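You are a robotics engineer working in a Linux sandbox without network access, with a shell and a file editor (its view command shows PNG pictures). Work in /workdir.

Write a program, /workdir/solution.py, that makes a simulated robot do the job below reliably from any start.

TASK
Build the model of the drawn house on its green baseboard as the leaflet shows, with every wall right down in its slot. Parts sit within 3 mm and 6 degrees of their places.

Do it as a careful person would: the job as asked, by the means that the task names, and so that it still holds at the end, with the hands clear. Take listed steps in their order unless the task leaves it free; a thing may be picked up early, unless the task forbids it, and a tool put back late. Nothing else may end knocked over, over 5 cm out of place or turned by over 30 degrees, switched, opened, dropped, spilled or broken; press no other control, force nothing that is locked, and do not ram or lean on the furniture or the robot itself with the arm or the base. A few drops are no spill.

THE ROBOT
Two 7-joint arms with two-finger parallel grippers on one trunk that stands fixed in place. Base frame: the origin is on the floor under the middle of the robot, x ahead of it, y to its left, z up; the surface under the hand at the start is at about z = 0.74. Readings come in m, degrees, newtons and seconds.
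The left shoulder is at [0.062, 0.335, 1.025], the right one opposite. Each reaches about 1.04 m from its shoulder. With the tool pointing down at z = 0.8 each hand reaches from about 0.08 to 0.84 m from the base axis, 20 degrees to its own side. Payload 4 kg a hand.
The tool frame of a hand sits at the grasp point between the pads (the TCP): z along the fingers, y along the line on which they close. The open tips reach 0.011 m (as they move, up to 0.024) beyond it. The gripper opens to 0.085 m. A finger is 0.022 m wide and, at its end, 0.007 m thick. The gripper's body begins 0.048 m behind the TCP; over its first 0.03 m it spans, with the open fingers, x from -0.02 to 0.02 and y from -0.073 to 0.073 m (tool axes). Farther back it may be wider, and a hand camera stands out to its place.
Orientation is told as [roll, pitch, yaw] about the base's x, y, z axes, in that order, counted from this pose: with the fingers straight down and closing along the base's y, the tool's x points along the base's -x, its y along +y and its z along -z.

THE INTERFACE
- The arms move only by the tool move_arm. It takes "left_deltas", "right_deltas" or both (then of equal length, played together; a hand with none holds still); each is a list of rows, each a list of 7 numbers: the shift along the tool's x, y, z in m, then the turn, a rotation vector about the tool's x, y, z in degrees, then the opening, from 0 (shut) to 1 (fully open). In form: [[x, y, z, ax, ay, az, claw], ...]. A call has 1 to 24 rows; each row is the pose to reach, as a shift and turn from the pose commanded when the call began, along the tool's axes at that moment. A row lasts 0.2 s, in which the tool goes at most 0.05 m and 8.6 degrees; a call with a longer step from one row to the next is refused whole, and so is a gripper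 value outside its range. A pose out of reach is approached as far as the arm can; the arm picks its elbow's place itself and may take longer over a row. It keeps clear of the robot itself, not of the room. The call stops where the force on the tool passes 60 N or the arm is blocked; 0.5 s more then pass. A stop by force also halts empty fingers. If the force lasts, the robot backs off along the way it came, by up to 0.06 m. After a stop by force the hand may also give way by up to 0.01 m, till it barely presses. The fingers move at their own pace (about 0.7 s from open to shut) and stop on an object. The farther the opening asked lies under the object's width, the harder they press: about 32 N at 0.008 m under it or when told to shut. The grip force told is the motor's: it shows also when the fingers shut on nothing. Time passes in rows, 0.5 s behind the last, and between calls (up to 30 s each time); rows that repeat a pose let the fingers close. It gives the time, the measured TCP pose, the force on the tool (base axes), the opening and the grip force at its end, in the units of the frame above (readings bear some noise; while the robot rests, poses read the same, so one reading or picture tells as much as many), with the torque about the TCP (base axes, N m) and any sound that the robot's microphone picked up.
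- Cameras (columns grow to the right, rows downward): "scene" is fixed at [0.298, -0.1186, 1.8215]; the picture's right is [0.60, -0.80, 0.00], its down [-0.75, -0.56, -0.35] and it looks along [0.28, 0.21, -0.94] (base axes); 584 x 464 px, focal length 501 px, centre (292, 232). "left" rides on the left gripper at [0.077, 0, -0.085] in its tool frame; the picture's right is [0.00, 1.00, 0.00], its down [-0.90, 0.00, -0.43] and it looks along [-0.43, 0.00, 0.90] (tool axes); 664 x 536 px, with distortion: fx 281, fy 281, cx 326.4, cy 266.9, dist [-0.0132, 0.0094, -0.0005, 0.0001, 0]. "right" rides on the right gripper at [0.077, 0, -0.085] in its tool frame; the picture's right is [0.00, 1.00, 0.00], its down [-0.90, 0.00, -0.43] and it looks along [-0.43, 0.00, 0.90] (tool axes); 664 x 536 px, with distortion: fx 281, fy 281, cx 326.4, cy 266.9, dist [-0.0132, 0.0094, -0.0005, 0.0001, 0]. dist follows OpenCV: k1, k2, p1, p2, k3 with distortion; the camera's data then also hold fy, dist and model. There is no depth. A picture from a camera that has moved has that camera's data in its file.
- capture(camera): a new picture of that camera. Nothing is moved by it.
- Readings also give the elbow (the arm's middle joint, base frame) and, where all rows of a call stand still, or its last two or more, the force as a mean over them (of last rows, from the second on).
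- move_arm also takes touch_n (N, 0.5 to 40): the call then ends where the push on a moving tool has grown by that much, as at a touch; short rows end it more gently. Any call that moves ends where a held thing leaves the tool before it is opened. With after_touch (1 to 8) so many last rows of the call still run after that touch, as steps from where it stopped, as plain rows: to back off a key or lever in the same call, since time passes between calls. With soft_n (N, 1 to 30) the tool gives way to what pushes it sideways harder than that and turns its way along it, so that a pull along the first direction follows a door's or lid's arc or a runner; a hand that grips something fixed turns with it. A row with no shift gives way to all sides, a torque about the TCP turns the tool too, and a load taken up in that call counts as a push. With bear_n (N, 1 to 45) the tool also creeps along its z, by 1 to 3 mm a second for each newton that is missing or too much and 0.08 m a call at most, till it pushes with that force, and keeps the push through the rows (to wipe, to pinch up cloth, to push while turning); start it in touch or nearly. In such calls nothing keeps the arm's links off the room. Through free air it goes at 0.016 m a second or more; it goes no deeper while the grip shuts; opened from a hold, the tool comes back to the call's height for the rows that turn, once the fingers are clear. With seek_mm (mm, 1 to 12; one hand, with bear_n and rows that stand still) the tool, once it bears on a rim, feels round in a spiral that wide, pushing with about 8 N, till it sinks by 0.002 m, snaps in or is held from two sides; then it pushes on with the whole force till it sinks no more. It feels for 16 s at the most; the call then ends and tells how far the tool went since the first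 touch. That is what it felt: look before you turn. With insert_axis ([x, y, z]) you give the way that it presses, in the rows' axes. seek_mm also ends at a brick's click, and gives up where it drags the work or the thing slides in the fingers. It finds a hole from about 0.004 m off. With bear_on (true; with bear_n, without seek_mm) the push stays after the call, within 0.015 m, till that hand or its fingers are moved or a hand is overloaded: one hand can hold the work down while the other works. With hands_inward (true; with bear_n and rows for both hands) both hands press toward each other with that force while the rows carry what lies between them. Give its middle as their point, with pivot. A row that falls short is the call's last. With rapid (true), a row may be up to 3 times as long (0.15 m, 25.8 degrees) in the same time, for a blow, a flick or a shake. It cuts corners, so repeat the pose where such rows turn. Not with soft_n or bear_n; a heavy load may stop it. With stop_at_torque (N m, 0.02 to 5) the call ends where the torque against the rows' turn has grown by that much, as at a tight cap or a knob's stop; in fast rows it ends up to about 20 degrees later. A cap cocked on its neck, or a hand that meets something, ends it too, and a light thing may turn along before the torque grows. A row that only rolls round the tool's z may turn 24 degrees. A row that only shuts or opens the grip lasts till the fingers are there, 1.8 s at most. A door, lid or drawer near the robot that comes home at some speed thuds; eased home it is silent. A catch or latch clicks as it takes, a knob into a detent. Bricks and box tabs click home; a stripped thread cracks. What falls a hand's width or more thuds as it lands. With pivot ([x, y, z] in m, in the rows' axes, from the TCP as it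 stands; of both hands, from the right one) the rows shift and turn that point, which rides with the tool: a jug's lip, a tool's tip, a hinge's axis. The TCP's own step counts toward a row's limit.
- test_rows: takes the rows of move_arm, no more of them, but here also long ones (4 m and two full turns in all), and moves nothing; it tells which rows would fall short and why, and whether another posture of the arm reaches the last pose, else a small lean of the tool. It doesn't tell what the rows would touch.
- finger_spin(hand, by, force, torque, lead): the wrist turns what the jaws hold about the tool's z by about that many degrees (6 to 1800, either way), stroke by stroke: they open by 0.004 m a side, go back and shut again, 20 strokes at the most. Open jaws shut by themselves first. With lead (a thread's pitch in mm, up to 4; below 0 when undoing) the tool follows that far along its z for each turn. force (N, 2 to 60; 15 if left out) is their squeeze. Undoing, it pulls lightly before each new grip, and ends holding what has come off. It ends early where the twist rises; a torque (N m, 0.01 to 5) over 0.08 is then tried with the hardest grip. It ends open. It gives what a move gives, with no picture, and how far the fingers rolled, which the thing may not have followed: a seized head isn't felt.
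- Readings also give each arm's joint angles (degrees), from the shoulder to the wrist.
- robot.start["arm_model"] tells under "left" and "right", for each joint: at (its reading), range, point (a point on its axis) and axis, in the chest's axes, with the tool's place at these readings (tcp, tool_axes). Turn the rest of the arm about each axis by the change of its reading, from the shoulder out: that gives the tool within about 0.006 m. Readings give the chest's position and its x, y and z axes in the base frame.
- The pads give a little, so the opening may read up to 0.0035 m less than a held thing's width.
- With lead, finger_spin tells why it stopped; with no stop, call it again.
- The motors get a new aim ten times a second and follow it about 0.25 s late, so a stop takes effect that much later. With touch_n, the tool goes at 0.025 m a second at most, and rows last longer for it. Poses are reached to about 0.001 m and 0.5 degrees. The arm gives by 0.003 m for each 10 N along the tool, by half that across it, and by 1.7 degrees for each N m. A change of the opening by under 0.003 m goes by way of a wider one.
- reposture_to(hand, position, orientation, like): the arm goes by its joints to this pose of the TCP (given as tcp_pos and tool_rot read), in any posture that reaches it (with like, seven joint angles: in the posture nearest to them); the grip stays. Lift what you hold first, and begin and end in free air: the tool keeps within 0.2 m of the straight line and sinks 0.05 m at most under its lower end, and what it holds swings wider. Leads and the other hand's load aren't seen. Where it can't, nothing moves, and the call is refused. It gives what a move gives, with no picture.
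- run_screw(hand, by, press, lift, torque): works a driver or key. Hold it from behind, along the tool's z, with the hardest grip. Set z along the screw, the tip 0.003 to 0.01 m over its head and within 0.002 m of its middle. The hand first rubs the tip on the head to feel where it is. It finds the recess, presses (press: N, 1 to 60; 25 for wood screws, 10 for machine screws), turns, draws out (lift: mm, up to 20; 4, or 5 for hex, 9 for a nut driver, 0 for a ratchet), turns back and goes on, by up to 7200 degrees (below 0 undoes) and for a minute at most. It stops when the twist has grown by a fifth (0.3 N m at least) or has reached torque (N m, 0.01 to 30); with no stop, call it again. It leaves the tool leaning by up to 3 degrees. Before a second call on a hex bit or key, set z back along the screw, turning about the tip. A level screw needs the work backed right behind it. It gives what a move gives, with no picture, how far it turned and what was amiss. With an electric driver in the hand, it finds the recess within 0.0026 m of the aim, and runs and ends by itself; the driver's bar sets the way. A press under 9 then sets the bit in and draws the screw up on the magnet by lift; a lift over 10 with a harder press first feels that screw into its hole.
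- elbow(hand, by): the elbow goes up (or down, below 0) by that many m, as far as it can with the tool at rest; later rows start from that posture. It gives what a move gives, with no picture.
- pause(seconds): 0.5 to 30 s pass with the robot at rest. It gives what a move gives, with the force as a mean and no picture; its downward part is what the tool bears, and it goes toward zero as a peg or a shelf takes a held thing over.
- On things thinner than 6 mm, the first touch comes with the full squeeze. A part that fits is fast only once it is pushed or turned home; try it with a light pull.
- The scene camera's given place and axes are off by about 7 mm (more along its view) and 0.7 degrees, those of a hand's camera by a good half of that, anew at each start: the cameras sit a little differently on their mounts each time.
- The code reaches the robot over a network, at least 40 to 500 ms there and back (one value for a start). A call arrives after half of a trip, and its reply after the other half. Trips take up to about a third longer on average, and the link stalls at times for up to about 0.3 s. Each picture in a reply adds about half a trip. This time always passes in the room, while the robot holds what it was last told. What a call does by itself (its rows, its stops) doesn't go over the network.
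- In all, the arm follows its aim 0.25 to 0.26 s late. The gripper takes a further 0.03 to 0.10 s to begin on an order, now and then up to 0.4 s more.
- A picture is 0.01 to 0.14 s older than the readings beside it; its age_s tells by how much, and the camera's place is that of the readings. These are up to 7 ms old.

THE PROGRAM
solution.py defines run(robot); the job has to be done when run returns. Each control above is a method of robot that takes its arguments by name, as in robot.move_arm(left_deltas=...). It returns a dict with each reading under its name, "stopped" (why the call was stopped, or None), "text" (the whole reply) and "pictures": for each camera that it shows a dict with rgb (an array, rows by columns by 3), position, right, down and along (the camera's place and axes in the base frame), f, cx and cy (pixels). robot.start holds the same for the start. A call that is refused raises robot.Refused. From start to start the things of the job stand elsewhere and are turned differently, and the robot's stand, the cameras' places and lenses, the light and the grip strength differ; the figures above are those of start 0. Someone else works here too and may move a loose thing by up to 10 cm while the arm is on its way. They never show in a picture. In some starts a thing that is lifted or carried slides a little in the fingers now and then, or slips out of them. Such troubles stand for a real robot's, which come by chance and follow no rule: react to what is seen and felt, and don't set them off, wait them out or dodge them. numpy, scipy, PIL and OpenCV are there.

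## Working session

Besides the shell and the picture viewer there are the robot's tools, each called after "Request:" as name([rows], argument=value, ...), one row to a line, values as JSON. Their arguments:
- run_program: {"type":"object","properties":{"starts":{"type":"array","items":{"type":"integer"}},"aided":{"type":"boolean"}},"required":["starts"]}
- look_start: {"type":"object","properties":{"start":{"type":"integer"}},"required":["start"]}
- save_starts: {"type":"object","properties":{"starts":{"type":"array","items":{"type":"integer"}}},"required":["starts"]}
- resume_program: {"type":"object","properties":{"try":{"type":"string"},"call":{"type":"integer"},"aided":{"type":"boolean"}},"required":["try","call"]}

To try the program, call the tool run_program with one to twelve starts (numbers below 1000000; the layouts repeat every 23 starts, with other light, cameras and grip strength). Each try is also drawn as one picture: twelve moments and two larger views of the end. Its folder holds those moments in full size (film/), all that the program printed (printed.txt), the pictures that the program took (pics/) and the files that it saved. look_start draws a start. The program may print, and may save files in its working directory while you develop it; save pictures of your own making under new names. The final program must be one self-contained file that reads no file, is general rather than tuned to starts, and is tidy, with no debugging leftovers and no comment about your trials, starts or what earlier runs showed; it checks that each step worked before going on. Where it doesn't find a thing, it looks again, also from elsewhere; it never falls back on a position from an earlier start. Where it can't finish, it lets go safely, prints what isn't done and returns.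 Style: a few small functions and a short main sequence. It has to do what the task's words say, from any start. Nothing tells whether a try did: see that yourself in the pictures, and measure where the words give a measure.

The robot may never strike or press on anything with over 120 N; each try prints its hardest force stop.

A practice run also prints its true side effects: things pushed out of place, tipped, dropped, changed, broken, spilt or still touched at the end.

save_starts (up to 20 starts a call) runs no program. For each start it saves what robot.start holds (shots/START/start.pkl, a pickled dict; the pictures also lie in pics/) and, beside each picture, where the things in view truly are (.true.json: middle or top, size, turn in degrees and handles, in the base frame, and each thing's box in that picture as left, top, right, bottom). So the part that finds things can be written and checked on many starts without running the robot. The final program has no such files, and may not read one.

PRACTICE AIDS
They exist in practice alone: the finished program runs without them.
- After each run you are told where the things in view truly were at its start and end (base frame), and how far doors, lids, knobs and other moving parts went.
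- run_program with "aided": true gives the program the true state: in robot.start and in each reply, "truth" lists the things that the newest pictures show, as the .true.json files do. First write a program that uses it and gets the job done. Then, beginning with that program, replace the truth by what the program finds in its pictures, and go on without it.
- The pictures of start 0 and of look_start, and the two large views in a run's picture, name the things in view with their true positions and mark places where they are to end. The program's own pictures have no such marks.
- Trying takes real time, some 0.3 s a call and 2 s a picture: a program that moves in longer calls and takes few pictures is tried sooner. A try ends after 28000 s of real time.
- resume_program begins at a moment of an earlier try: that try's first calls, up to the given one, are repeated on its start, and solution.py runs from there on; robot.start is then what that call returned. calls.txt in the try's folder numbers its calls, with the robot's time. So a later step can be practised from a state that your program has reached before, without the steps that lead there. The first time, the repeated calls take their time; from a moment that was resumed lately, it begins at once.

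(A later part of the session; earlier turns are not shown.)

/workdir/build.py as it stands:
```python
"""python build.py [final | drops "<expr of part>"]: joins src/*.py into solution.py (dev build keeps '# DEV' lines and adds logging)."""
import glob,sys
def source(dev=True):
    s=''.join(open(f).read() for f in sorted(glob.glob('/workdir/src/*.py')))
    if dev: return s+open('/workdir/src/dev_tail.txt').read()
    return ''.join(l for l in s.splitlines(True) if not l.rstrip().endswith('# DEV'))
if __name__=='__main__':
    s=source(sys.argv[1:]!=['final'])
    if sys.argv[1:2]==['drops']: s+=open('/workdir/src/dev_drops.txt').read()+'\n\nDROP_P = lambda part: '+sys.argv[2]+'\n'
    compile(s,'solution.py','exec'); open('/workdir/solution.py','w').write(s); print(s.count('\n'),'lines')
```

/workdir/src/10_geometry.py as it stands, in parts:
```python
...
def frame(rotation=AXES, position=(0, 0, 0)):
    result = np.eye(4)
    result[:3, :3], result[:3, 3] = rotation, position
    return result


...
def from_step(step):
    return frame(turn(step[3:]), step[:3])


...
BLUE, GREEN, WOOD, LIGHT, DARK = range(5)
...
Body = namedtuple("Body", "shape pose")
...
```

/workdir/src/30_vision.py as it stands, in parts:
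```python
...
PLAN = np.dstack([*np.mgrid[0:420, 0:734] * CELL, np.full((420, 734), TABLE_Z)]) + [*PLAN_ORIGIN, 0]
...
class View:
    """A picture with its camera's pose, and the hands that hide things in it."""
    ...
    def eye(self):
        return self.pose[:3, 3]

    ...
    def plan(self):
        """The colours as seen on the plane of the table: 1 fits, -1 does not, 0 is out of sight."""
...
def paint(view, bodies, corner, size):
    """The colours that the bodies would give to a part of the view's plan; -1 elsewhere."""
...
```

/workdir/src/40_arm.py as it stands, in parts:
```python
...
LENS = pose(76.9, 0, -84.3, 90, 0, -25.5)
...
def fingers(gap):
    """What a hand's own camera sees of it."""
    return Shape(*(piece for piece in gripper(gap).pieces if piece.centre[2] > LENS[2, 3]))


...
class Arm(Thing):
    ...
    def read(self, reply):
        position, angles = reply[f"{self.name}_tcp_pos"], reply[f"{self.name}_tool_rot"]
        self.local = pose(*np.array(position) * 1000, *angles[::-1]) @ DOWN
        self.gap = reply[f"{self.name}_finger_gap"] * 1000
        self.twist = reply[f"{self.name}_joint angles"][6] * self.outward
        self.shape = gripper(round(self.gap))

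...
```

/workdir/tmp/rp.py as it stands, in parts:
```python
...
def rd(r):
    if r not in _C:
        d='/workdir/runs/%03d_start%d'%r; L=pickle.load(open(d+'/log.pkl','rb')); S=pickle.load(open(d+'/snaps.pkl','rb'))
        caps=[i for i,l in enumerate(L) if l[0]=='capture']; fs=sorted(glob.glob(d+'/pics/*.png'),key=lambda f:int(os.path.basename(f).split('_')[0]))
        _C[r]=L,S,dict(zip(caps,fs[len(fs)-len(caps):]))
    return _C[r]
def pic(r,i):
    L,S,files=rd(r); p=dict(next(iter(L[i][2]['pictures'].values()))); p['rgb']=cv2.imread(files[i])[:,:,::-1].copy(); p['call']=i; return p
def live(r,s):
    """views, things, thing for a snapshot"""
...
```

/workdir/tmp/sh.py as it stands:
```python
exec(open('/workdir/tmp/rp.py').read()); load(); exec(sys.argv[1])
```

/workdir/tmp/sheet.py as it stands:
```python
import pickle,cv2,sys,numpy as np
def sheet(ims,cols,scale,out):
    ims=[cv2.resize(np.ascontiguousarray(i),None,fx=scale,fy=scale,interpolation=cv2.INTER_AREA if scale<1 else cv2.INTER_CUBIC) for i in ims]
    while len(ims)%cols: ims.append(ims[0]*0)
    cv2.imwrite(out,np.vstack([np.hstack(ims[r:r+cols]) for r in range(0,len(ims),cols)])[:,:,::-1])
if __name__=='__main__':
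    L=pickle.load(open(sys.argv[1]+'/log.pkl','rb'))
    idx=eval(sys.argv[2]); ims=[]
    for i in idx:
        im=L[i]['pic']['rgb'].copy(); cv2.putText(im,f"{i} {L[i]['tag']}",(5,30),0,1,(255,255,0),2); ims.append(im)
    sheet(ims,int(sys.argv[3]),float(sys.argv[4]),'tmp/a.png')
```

View /workdir/tmp/a.png

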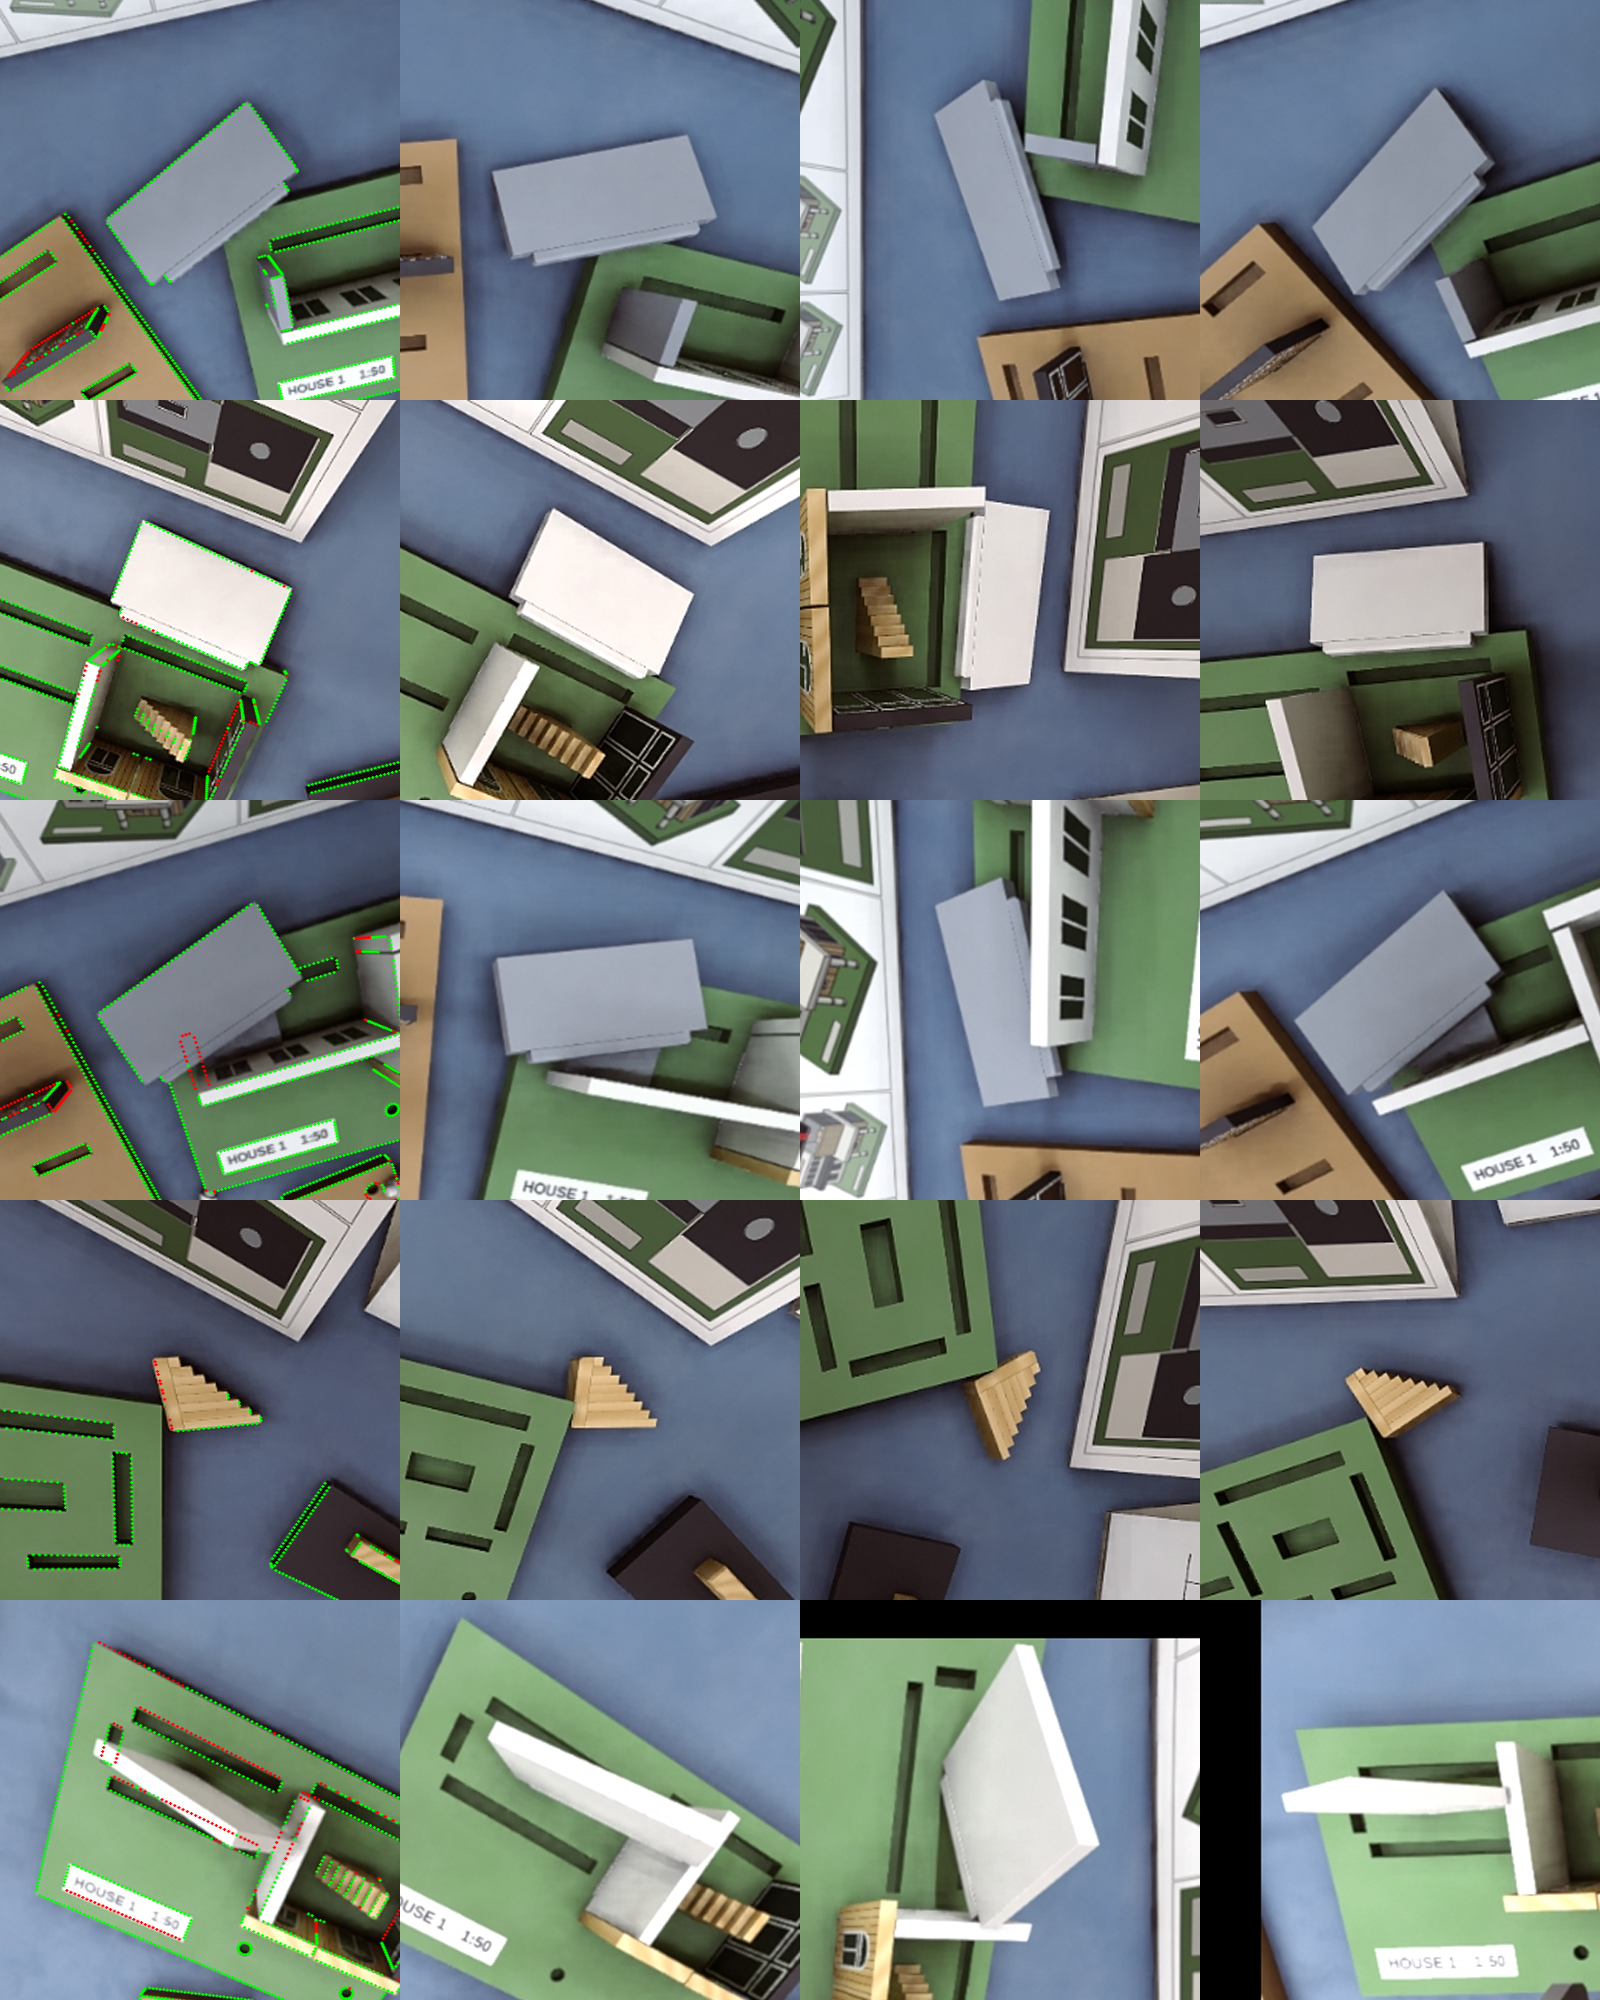

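```bash
cd /workdir && awk '$1>=505' runs/013_start48/notes.txt | head -24 | cut -c1-260; grep -E 'fallen (right|tall)' runs/013_start61/notes.txt | head -34| cut -c1-130; cat > tmp/c1.py <<'E'
def raw(r,j):
    p=pic(r,j); return View(p,frame(Rotation.from_matrix(np.c_[p['right'],p['down'],p['along']]).as_matrix(),np.array(p['position'])*1000),[])
def colourmap(v): return np.uint8(np.clip(np.einsum('chw,cd->hwd',v.colours,np.array([(0,0,255),(0,255,0),(255,140,0),(255,255,255),(90,90,90)])),0,255))
E
python tmp/sh.py "
exec(open('tmp/c1.py').read())
r=(13,47); ims=[]
for j in list(rd(r)[2])[:2]:
    v=raw(r,j); ims+=[v.picture['rgb'],colourmap(v)]
r=(13,61); S=[s for s in rd(r)[1] if s['name']=='right column' and s['what']=='fallen'][0]
for v in live(r,S)[0]: ims.append(v.picture['rgb'])
sheet(ims,4,.7,'/workdir/tmp/a.png')"
```

```text
 508 relocate baseboard 0.73 [705.78 50.07 740.00 -0.00 -0.00 -90.50]
 508 relocate right column 0.87 [103.74 -55.68 10.98 -0.04 -0.13 135.00]
 508 placed right column [0.41 -0.04 -0.02 -0.11 -0.01 -0.00]
 513 recognise wing deck [0.81 0.71 0.47 0.39 0.31 0.14] [735.92 -163.99 740.00 0.00 0.00 -88.65]
 513 plan wing deck right w 56 final True cost 4.80 lean 22.50 [731.26 105.60 807.00 -0.00 -0.00 -90.50]
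 515 relocate wing deck 0.81 [735.98 -164.22 740.00 0.00 0.00 -88.71]
 518 at grip [-0.06 -0.74 -0.39 -0.07 0.10 0.17] 0.00
 518 MISHAP the fingers missed the wing deck
 527 recognise wing deck [0.84 0.83 0.50 0.48 0.32 0.30] [755.33 -226.76 740.00 0.00 0.00 -88.93]
 527 plan wing deck right w 56 final True cost 4.80 lean 22.50 [731.26 105.60 807.00 -0.00 -0.00 -90.50]
 529 relocate wing deck 0.95 [755.34 -226.94 740.00 0.00 0.00 -88.94]
 532 at grip [0.77 0.63 0.06 -0.16 0.10 0.15] 55.60
 535    >> 1406.30 left hand out of reach, approached as far as the arm can: row 12 (row 12: joint 7 at its end (1 is at the shoulder); short by 0.016 m and 2.0 degrees) [0.20 0.00 -0.10]
 535 MISHAP the left arm was stopped on its way
 537 plan wing deck right w 56 final True cost 2.98 lean 22.50 [731.26 105.60 807.00 -0.00 -0.00 -90.50]
 539    >> 1411.70 left hand out of reach, approached as far as the arm can: row 2 (row 2: joint 7 at its end (1 is at the shoulder); short by 0.017 m and 2.0 degrees) [0.50 0.30 0.10]
 539 MISHAP the left arm was stopped on its way
 541 plan wing deck right w 56 final True cost 2.98 lean 22.50 [731.26 105.60 807.00 -0.00 -0.00 -90.50]
 543    >> 1417.60 left hand out of reach, approached as far as the arm can: row 2 (row 2: the arm would meet the other arm; short by 0.017 m and 2.0 degrees) [1.00 0.40 0.00]
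 543 MISHAP the left arm was stopped on its way
 545 plan wing deck right w 56 final True cost 2.98 lean 22.50 [731.26 105.60 807.00 -0.00 -0.00 -90.50]
 547    >> 1422.90 left hand out of reach, approached as far as the arm can: row 2 (row 2: joint 7 at its end (1 is at the shoulder); short by 0.016 m and 2.0 degrees) [0.70 0.20 0.30]
 547 MISHAP the left arm was stopped on its way
 549 plan wing deck right w 56 final True cost 2.98 lean 22.50 [731.26 105.60 807.00 -0.00 -0.00 -90.50]
  84 fallen tall glazed wall 0.30 [651.41 -97.83 781.05] [11.95 10.72 41.05] up [-0.35 0.81 0.47]
  92 fallen tall glazed wall 0.18 [874.84 -109.34 782.52] [85.39 -0.78 42.52] up [-0.84 0.54 -0.05]
 100 fallen tall glazed wall 0.30 [651.57 -98.25 781.22] [-93.95 -95.76 41.22] up [-0.34 0.81 0.47]
 109 fallen tall glazed wall 0.24 [651.43 -97.52 783.03] [11.98 -138.96 43.03] up [-0.41 0.76 0.50]
 118 fallen tall glazed wall 0.07 [658.90 -102.59 773.78] [125.51 -100.10 33.78] up [-0.39 0.77 0.51]
 126 fallen tall glazed wall 0.16 [651.32 -97.30 781.03] [161.86 11.26 41.03] up [-0.35 0.82 0.45]
 134 fallen tall glazed wall 0.01 [665.12 -130.17 822.37] [131.73 84.45 82.37] up [0.97 0.01 -0.24]
 142 fallen tall glazed wall 0.01 [678.84 -281.44 738.15] [39.39 -22.89 -1.85] up [-0.01 0.97 0.25]
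 150 fallen tall glazed wall 0.08 [876.96 -110.23 773.82] [131.44 104.39 33.82] up [0.62 0.77 0.16]
 160 fallen tall glazed wall 0.33 [651.38 -97.89 781.09] [11.93 10.67 41.09] up [-0.35 0.81 0.47]
 168 fallen tall glazed wall 0.34 [651.59 -98.07 781.12] [0.21 -0.19 41.12] up [-0.35 0.81 0.47]
 484 fallen right column 0.07 [655.16 -57.93 808.92] [109.42 67.61 68.92] up [-0.12 0.99 0.09]
 492 fallen right column 0.08 [885.65 -102.96 750.76] [189.92 22.57 10.76] up [0.01 1.00 0.04]
 500 fallen right column 0.18 [661.24 -6.30 775.24] [9.44 13.17 35.24] up [0.12 0.97 0.19]
 509 fallen right column 0.03 [631.13 -110.87 819.88] [85.39 -135.33 79.88] up [0.03 1.00 0.08]
 518 fallen right column 0.12 [595.38 36.26 771.86] [155.72 55.73 31.86] up [-0.02 0.91 -0.40]
 527 fallen right column 0.05 [403.20 -81.45 727.29] [7.46 44.09 -12.71] up [0.06 0.99 0.11]
 536 fallen right column 0.24 [553.98 -223.85 744.39] [114.31 7.75 4.39] up [-0.11 0.99 0.11]
 544 fallen right column 0.14 [584.62 -239.85 742.55] [38.88 35.69 2.55] up [0.15 0.99 -0.02]
 552 fallen right column 0.00 [689.66 -116.63 765.87] [37.86 114.98 25.87] up [0.18 0.98 -0.09]
 562 fallen right column 0.16 [653.95 -36.14 807.90] [108.22 89.40 67.90] up [0.07 0.96 0.27]
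 570 fallen right column 0.14 [671.28 8.39 770.04] [-24.46 133.92 30.04] up [-0.01 0.99 0.12]
 578 fallen right column 0.10 [661.37 -0.36 773.76] [9.57 19.11 33.76] up [-0.18 0.97 0.14]
 587 fallen right column 0.02 [450.47 -91.47 732.91] [-95.27 -115.93 -7.09] up [0.05 0.98 -0.17]
 596 fallen right column 0.13 [594.91 39.01 774.63] [155.24 58.48 34.63] up [0.07 0.89 -0.46]
 605 fallen right column 0.09 [550.82 -226.44 750.39] [155.09 -100.91 10.39] up [0.06 1.00 0.00]
 614 fallen right column 0.30 [553.28 -224.69 748.08] [113.61 6.91 8.08] up [-0.11 0.99 -0.01]
 622 fallen right column 0.19 [554.39 -224.25 743.75] [8.65 51.29 3.75] up [0.15 0.98 0.11]
 630 fallen right column 0.15 [679.02 -297.39 758.07] [27.22 -65.79 18.07] up [-0.02 0.95 -0.32]
 640 fallen right column 0.14 [654.04 -59.38 804.78] [108.30 66.16 64.78] up [-0.02 1.00 0.01]
 648 fallen right column 0.05 [863.27 -130.16 746.30] [167.54 -4.62 6.30] up [-0.17 0.98 -0.06]
 656 fallen right column 0.18 [660.92 -7.05 774.49] [9.12 12.42 34.49] up [0.10 0.98 0.14]
 665 fallen right column -0.00 [664.23 -42.59 760.59] [118.50 -67.06 20.59] up [0.15 0.94 -0.31]
 674 fallen right column 0.07 [584.09 34.54 776.50] [144.42 54.01 36.50] up [-0.07 0.46 0.88]
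```

View /workdir/tmp/a.png

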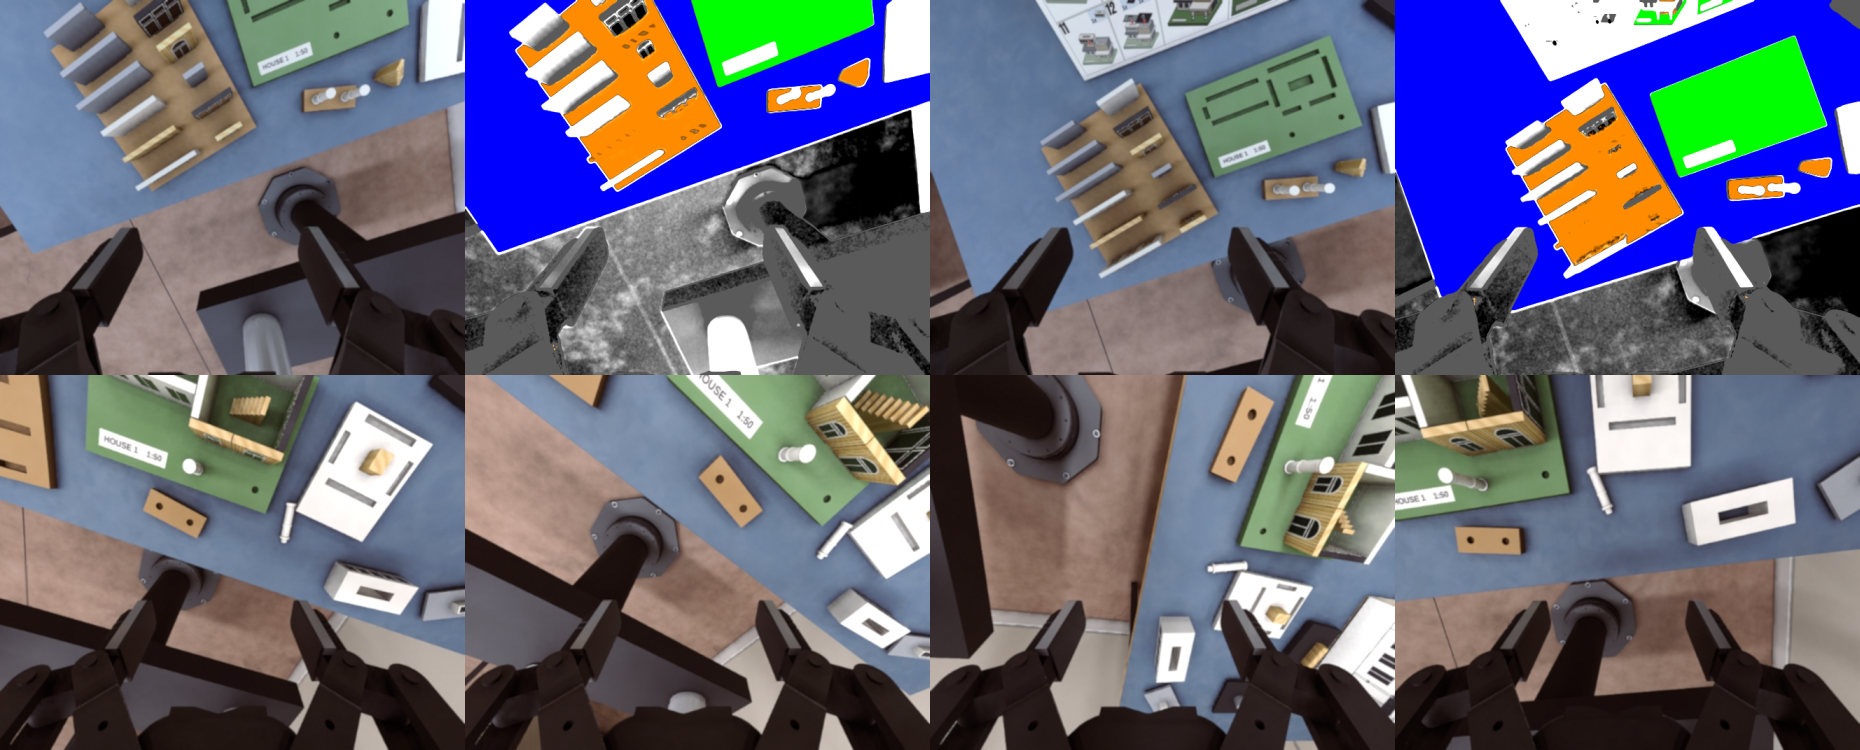

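```bash
cd /workdir && python tmp/sh.py "
L=rd((13,48))[0]
class R: start=L[0][2]
a=Arm(R,'left')
for j in list(range(495,540)):
    n,kw,r=L[j]
    if 'left_deltas' in kw: a.read(r); print(j,len(kw['left_deltas']),r['left_tcp_pos'],r['left_tool_rot'],r['left_joint angles'],np.round(a.wrist_angles(a.pose)),np.round(np.array(r['left_elbow'])*1000-a.joints(a.pose)[0]))
# how far the model is off, all runs
for d in sorted(glob.glob('runs/01[23]_*/log.pkl')):
    L=pickle.load(open(d,'rb'))
    class R: start=L[0][2]
    out=[]
    for side in ('left','right'):
        a=Arm(R,side); e=[]
        for j,(n,kw,r) in enumerate(L):
            if side+'_deltas' in kw: a.read(r); e.append((abs(a.twist-a.wrist_angles(a.pose)[1]),norm(np.array(r[side+'_elbow'])*1000-a.joints(a.pose)[0]),abs(a.twist),abs(r[side+'_joint angles'][4]),-r[side+'_joint angles'][5]))
        out.append(np.round(np.max(e,0)))
    print(d[5:17],*out)
"
```

```text
496 8 [0.6495, -0.0496, 0.8978] [-0.1, 7.7, 134.6] [47.9, 61.9, 53.4, 44.4, 130.9, -81.6, -148.0] [73. 14.] [-41. -87. -37.]
500 14 [0.6467, -0.0542, 0.8309] [0.6, 5.7, 134.5] [48.2, 67.0, 52.4, 45.9, 129.1, -78.0, -147.1] [69. 14.] [-49. -88. -42.]
503 18 [0.6497, -0.0542, 0.8183] [0.3, 6.0, 134.5] [48.3, 67.9, 52.3, 46.4, 128.6, -76.5, -146.7] [67. 14.] [-47. -89. -45.]
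504 3 [0.6498, -0.0541, 0.8183] [0.3, 6.0, 134.5] [48.3, 67.9, 52.3, 46.4, 128.6, -76.4, -146.7] [67. 14.] [-47. -89. -45.]
505 4 [0.6495, -0.0529, 0.878] [0.2, 6.0, 134.5] [47.3, 64.5, 53.8, 41.8, 129.9, -83.1, -148.9] [74. 14.] [-42. -78. -39.]
506 3 [0.6495, -0.0532, 0.8781] [0.3, 6.0, 134.5] [47.3, 64.5, 53.8, 41.7, 129.9, -83.1, -149.0] [74. 14.] [-42. -78. -39.]
509 18 [0.348, 0.5287, 1.0299] [0.1, 0.1, -179.8] [29.4, 18.9, 84.3, 103.5, 160.5, -75.4, -120.5] [71. 35.] [ 86. -90. -23.]
519 1 [0.3478, 0.5287, 1.0299] [-0.1, 0.0, -179.8] [29.6, 18.9, 84.4, 103.5, 160.6, -75.3, -120.6] [71. 34.] [ 86. -90. -20.]
535 12 [0.5545, 0.199, 0.9333] [19.7, 7.5, -133.2] [61.8, 63.3, 103.7, 108.1, 99.4, -87.6, -175.2] [ 31. -52.] [  38. -295. -207.]
536 1 [0.5544, 0.1993, 0.9336] [19.8, 7.4, -133.2] [61.8, 63.2, 103.7, 108.1, 99.4, -87.6, -175.1] [ 31. -52.] [  42. -293. -204.]
539 2 [0.5543, 0.1993, 0.9335] [19.7, 7.4, -133.2] [61.8, 63.2, 103.7, 108.1, 99.4, -87.6, -175.1] [ 31. -52.] [  41. -293. -204.]
012_start23/ [ 37. 175. 111.  39. -28.] [ 46. 168. 106.  33. -22.]
012_start24/ [ 51. 206. 113.  56. -22.] [ 36. 161. 127.  73. -22.]
012_start25/ [ 48. 207. 104.  58. -30.] [121. 152. 123.  69.  31.]
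012_start26/ [ 41. 169. 121.  46. -24.] [ 35. 135. 127.  39. -26.]
012_start28/ [ 32. 153. 121.  45. -31.] [ 16.  75. 112.  36. -22.]
012_start30/ [ 41. 180. 114.  45. -31.] [ 33. 119. 115.  45. -31.]
012_start31/ [ 16.  92. 106.  30. -42.] [ 30. 118. 102.  36. -36.]
012_start32/ [ 36. 197. 135.  68. -29.] [ 21.  87. 110.  41. -23.]
012_start33/ [ 40. 202. 126.  50. -35.] [ 23. 115. 110.  68. -23.]
012_start35/ [ 26. 131. 111.  30. -31.] [123. 119. 132.  54.  26.]
012_start39/ [ 52. 217. 122.  55. -35.] [ 42. 177. 113.  67. -25.]
012_start43/ [ 18. 102. 106.  43. -40.] [ 23.  99. 106.  41. -23.]
013_start47/ [  2.  21.  37.  17. -42.] [  2.  18.  37.  17. -43.]
013_start48/ [177. 428. 176. 161. 102.] [ 29. 116. 109.  33. -28.]
013_start49/ [ 60. 271. 122.  55. -24.] [ 21.  93. 112.  37. -24.]
013_start54/ [ 57. 229. 134.  87. -25.] [ 42. 142. 114. 108.  -7.]
013_start57/ [ 28. 139. 133.  42. -31.] [ 23. 104. 109.  33. -28.]
013_start59/ [ 46. 188. 109.  42. -13.] [ 52. 212. 110.  96. -24.]
013_start60/ [ 28. 144. 111.  38. -31.] [ 20.  91. 113.  43. -28.]
013_start61/ [ 61. 250. 131.  60. -22.] [117. 418. 128. 144. -15.]
```

```bash
cd /workdir && python tmp/sh.py "
for r_,side in (((13,48),'left'),((13,61),'right'),((12,25),'right'),((12,35),'right')):
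    L=rd(r_)[0]
    class R: start=L[0][2]
    a=Arm(R,side); rows=[]
    for j,(n,kw,r) in enumerate(L):
        if side+'_deltas' in kw: a.read(r); rows.append((abs(a.twist-a.wrist_angles(a.pose)[1])>70,j,len(kw[side+'_deltas']),r[side+'_tcp_pos'],r[side+'_tool_rot'],np.round(r[side+'_joint angles']),np.round(a.wrist_angles(a.pose)),np.round(np.array(r[side+'_elbow'])*1000-a.joints(a.pose)[0])))
    k=[x[0] for x in rows].index(True); print(r_,sum(x[0] for x in rows))
    for x in rows[k-2:k+2]: print(*x)
print([(j['range']) for j in L[0][2]['arm_model']['left']['joints']] if 'joints' in L[0][2]['arm_model']['left'] else L[0][2]['arm_model']['left'])
"
```

```text
(13, 48) 93
False 319 3 [0.6518, 0.1036, 0.9162] [-0.2, 45.2, -120.1] [  45.   56.   11.   58.   36.   78. -110.] [  81. -114.] [-12. -17.   0.]
False 322 24 [0.6403, 0.1257, 0.931] [28.3, -18.6, -63.9] [  34.   30.   13.  100.   12.   19. -156.] [  22. -172.] [-11. -25.  -3.]
True 323 11 [0.6338, 0.1387, 0.9184] [0.4, -45.0, -30.1] [  -8.   33.  -28.  114.  -12.   -7. -148.] [ 14. -45.] [ 19.  80. -10.]
True 325 4 [0.6334, 0.1403, 0.8591] [-0.1, -45.1, -30.3] [  -8.   41.  -28.  116.   -6.  -16. -150.] [ 22. -23.] [ 22.  99. -17.]
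(13, 61) 18
False 174 3 [0.63, -0.1258, 0.801] [54.4, -5.3, -4.0] [   7.   60.   21.   87.  -83.   74. -120.] [ 60. 124.] [  4.  72. -10.]
False 175 5 [0.6292, -0.1256, 0.8126] [54.4, -5.3, -4.0] [   7.   59.   21.   88.  -83.   74. -121.] [ 60. 125.] [  7.  73. -10.]
True 176 13 [0.6213, -0.1651, 0.8763] [-0.1, -44.5, 1.1] [  63.   46.   57.  120. -129.   22.  -85.] [ 22. -31.] [-68. 168. -61.]
True 180 14 [0.6223, -0.1648, 0.8107] [-0.5, -45.1, 1.5] [  64.   59.   59.  121. -141.   32.  -82.] [ 31. -14.] [-94. 199. -94.]
(12, 25) 4
False 455 15 [0.5093, -0.2875, 0.9088] [-2.8, 11.0, 93.5] [ 35.  29.  32. 101.  -5.  52. -90.] [ 53. 108.] [-13.  70. -11.]
False 457 17 [0.6315, -0.3496, 0.9069] [-0.2, -37.2, 0.0] [  -1.   27.    2.  115.  -69.    3. -109.] [  2. 124.] [ 1.  0. -1.]
True 459 7 [0.6314, -0.3476, 0.8098] [0.5, -37.5, -0.4] [ -27.   46.  -35.  118.  -46.  -26. -120.] [16.  5.] [  -2. -130.  -34.]
True 460 8 [0.6314, -0.3477, 0.7798] [0.0, -37.6, -0.1] [ -28.   52.  -36.  118.  -41.  -31. -123.] [21.  2.] [  -4. -145.  -37.]
(12, 35) 4
False 470 24 [0.6271, -0.2847, 0.9198] [18.3, -22.6, -41.0] [ -4.  27. -14. 105.  28.  22. 112.] [  20. -128.] [  5. -37.  -4.]
False 471 6 [0.629, -0.2849, 0.9069] [-0.1, -37.5, 0.3] [ 11.  27.   6. 115.  54.   1. 120.] [  4. -94.] [-0. 12. -1.]
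True 473 7 [0.6277, -0.2872, 0.8113] [0.0, -37.4, -0.3] [ 28.  42.  30. 120.  39. -21. 127.] [16. -9.] [-10.  98. -16.]
True 474 9 [0.6287, -0.2841, 0.7785] [-0.1, -37.4, 0.2] [ 29.  48.  32. 120.  36. -26. 128.] [21. -6.] [-15. 115. -22.]
{'at': [36.28, 28.63, 68.55, 81.7, -26.53, 87.25, -149.0], 'range': [[-175.0, 175.0], [-126.0, 126.0], [-175.0, 175.0], [2.0, 145.0], [-175.0, 175.0], [-117.0, 117.0], [-175.0, 175.0]], 'point': [[0.06, 0.33, -0.1284], [0.0632, 0.3343, 0.0], [0.1482, 0.2798, 0.1847], [0.2323, 0.2152, 0.3665], [0.4137, 0.3173, 0.3539], [0.5045, 0.3716, 0.349], [0.5048, 0.3715, 0.1815]], 'axis': [[0.0, 0.0, -1.0], [0.5917, 0.8062, 0.0], [0.3862, -0.2835, 0.8778], [-0.4423, 0.7782, 0.4459], [0.8567, 0.5136, -0.0466], [-0.5142, 0.8577, -0.0002], [0.0014, 0.0005, -1.0]], 'slides': [False, False, False, False, False, False, False], 'tcp': [0.505, 0.3716, 0.0395], 'tool_axes': [[-1.0, 0.001, -0.0013], [0.001, 1.0, 0.0005], [0.0014, 0.0005, -1.0]]}
```

```bash
cd /workdir && python tmp/sum.py "013_start[45][489]" | grep -E '==|met something|VIA' | cut -c1-420; cat >> tmp/rp.py <<'E'
import re
def notes(r): return open('/workdir/runs/%03d_start%d/notes.txt'%r).read()
def raw(r,j,cal=True):
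    mounts={m[0]:from_step(np.array(m[1].split(),float)) for m in re.findall(r'calibrate (\w+) \[([^\]]*)\]',notes(r))}
    p=pic(r,j); cam=frame(Rotation.from_matrix(np.c_[p['right'],p['down'],p['along']]).as_matrix(),np.array(p['position'])*1000)
    return View(p,cam@(mounts[rd(r)[0][j][1]['camera']] if cal else np.eye(4)),[Body(fingers(85),cam@inv(LENS))])
def table_of(r):
    i=int([l for l in notes(r).split('\n') if 'recognise wall rack' in l][0].split()[0]); things=live(r,rd(r)[1][0])[1]; T=np.zeros(PLAN.shape[:2],bool)
    for j in [j for j in rd(r)[2] if j<=i][-4:]:
        v=raw(r,j); T|=(v.plan[BLUE]>0)|(paint(v,things,(0,0),T.shape)>0)
    return T
E
python tmp/sh.py "
ims=[]
for s,i in ((59,92),(59,132),(48,365),(61,168),(61,622)):
    r=(13,s); views,things,t=live(r,snapat(r,i))
    for v in views[::2]: ims.append(draw(v,things,t.middle,130 if s!=61 else 60,480))
for s in (54,61): ims.append(cv2.resize(np.uint8(table_of((13,s))[::-1,::-1]*255),(480,480))[...,None].repeat(3,2))
sheet(ims,4,1,'/workdir/tmp/a.png')"
```

```text
== 013_start48
153 aww L8/0: r.88 m.88(0.5,1.5,0.2°) !!164 the arched window wall met something on its way down!!
280 www L61/5 VIA: r.50 m.77 m.82 D(0.3,0.5,-0.5) r.75 b.87 P(0.4,0.0,-1.3,0.1°)
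301 www L61/45 VIA: r.62 m.87 m.87 D(-0.1,-1.2,0.5) r.82 b.87 P(0.0,-1.0,0.7,0.0°)
373 wbw L61/2 VIA: r.60 m.80 m.70 D(-2.1,0.1,0.1) r.80 b.88 P(-1.5,0.0,0.2,0.1°)
394 wbw L61/45 VIA: r.62 m.82(2.0,-0.1,0.5°) m.77 D(0.5,0.1,-0.3) r.71 b.88 P(0.0,0.3,-0.8,0.3°)
== 013_start49
== 013_start54
440 wbw L8/0 VIA: r.94 r.95 !!450 DEV DROP 13/20!!
659 suw L70/8 VIA: r.93 r.93 m.84 m.88 D(-0.2,0.6,-0.5) r.79 b.76 P(-0.2,0.6,0.0,0.4°)
720 luw L8/0 VIA: r.99 r.93 m.84(-1.7,0.1,-0.1°) m.86(-0.0,1.5,0.1°) D(1.1,-0.2,1.3) r.88 b.70 P(0.5,0.1,0.0,0.2°)
== 013_start59
132 tgw R61/33 VIA: r.90 m.83 m.83 D(-0.1,-0.6,0.5) r.93 b.90 P(-0.1,0.0,0.1,0.2°)
152 tgw R70/45: r.87 m.80 <164 stopped in row 13 (right hand): the held thing left the tool; the commanded pose is now th> !!164 the tall glazed wall met something on its way down!!
260 adw R61/2 VIA: r.68 m.79(-3.0,-0.2,-0.1°) m.85 D(0.6,0.9,1.3) r.79 b.92 P(1.0,0.0,1.3,0.4°)
```

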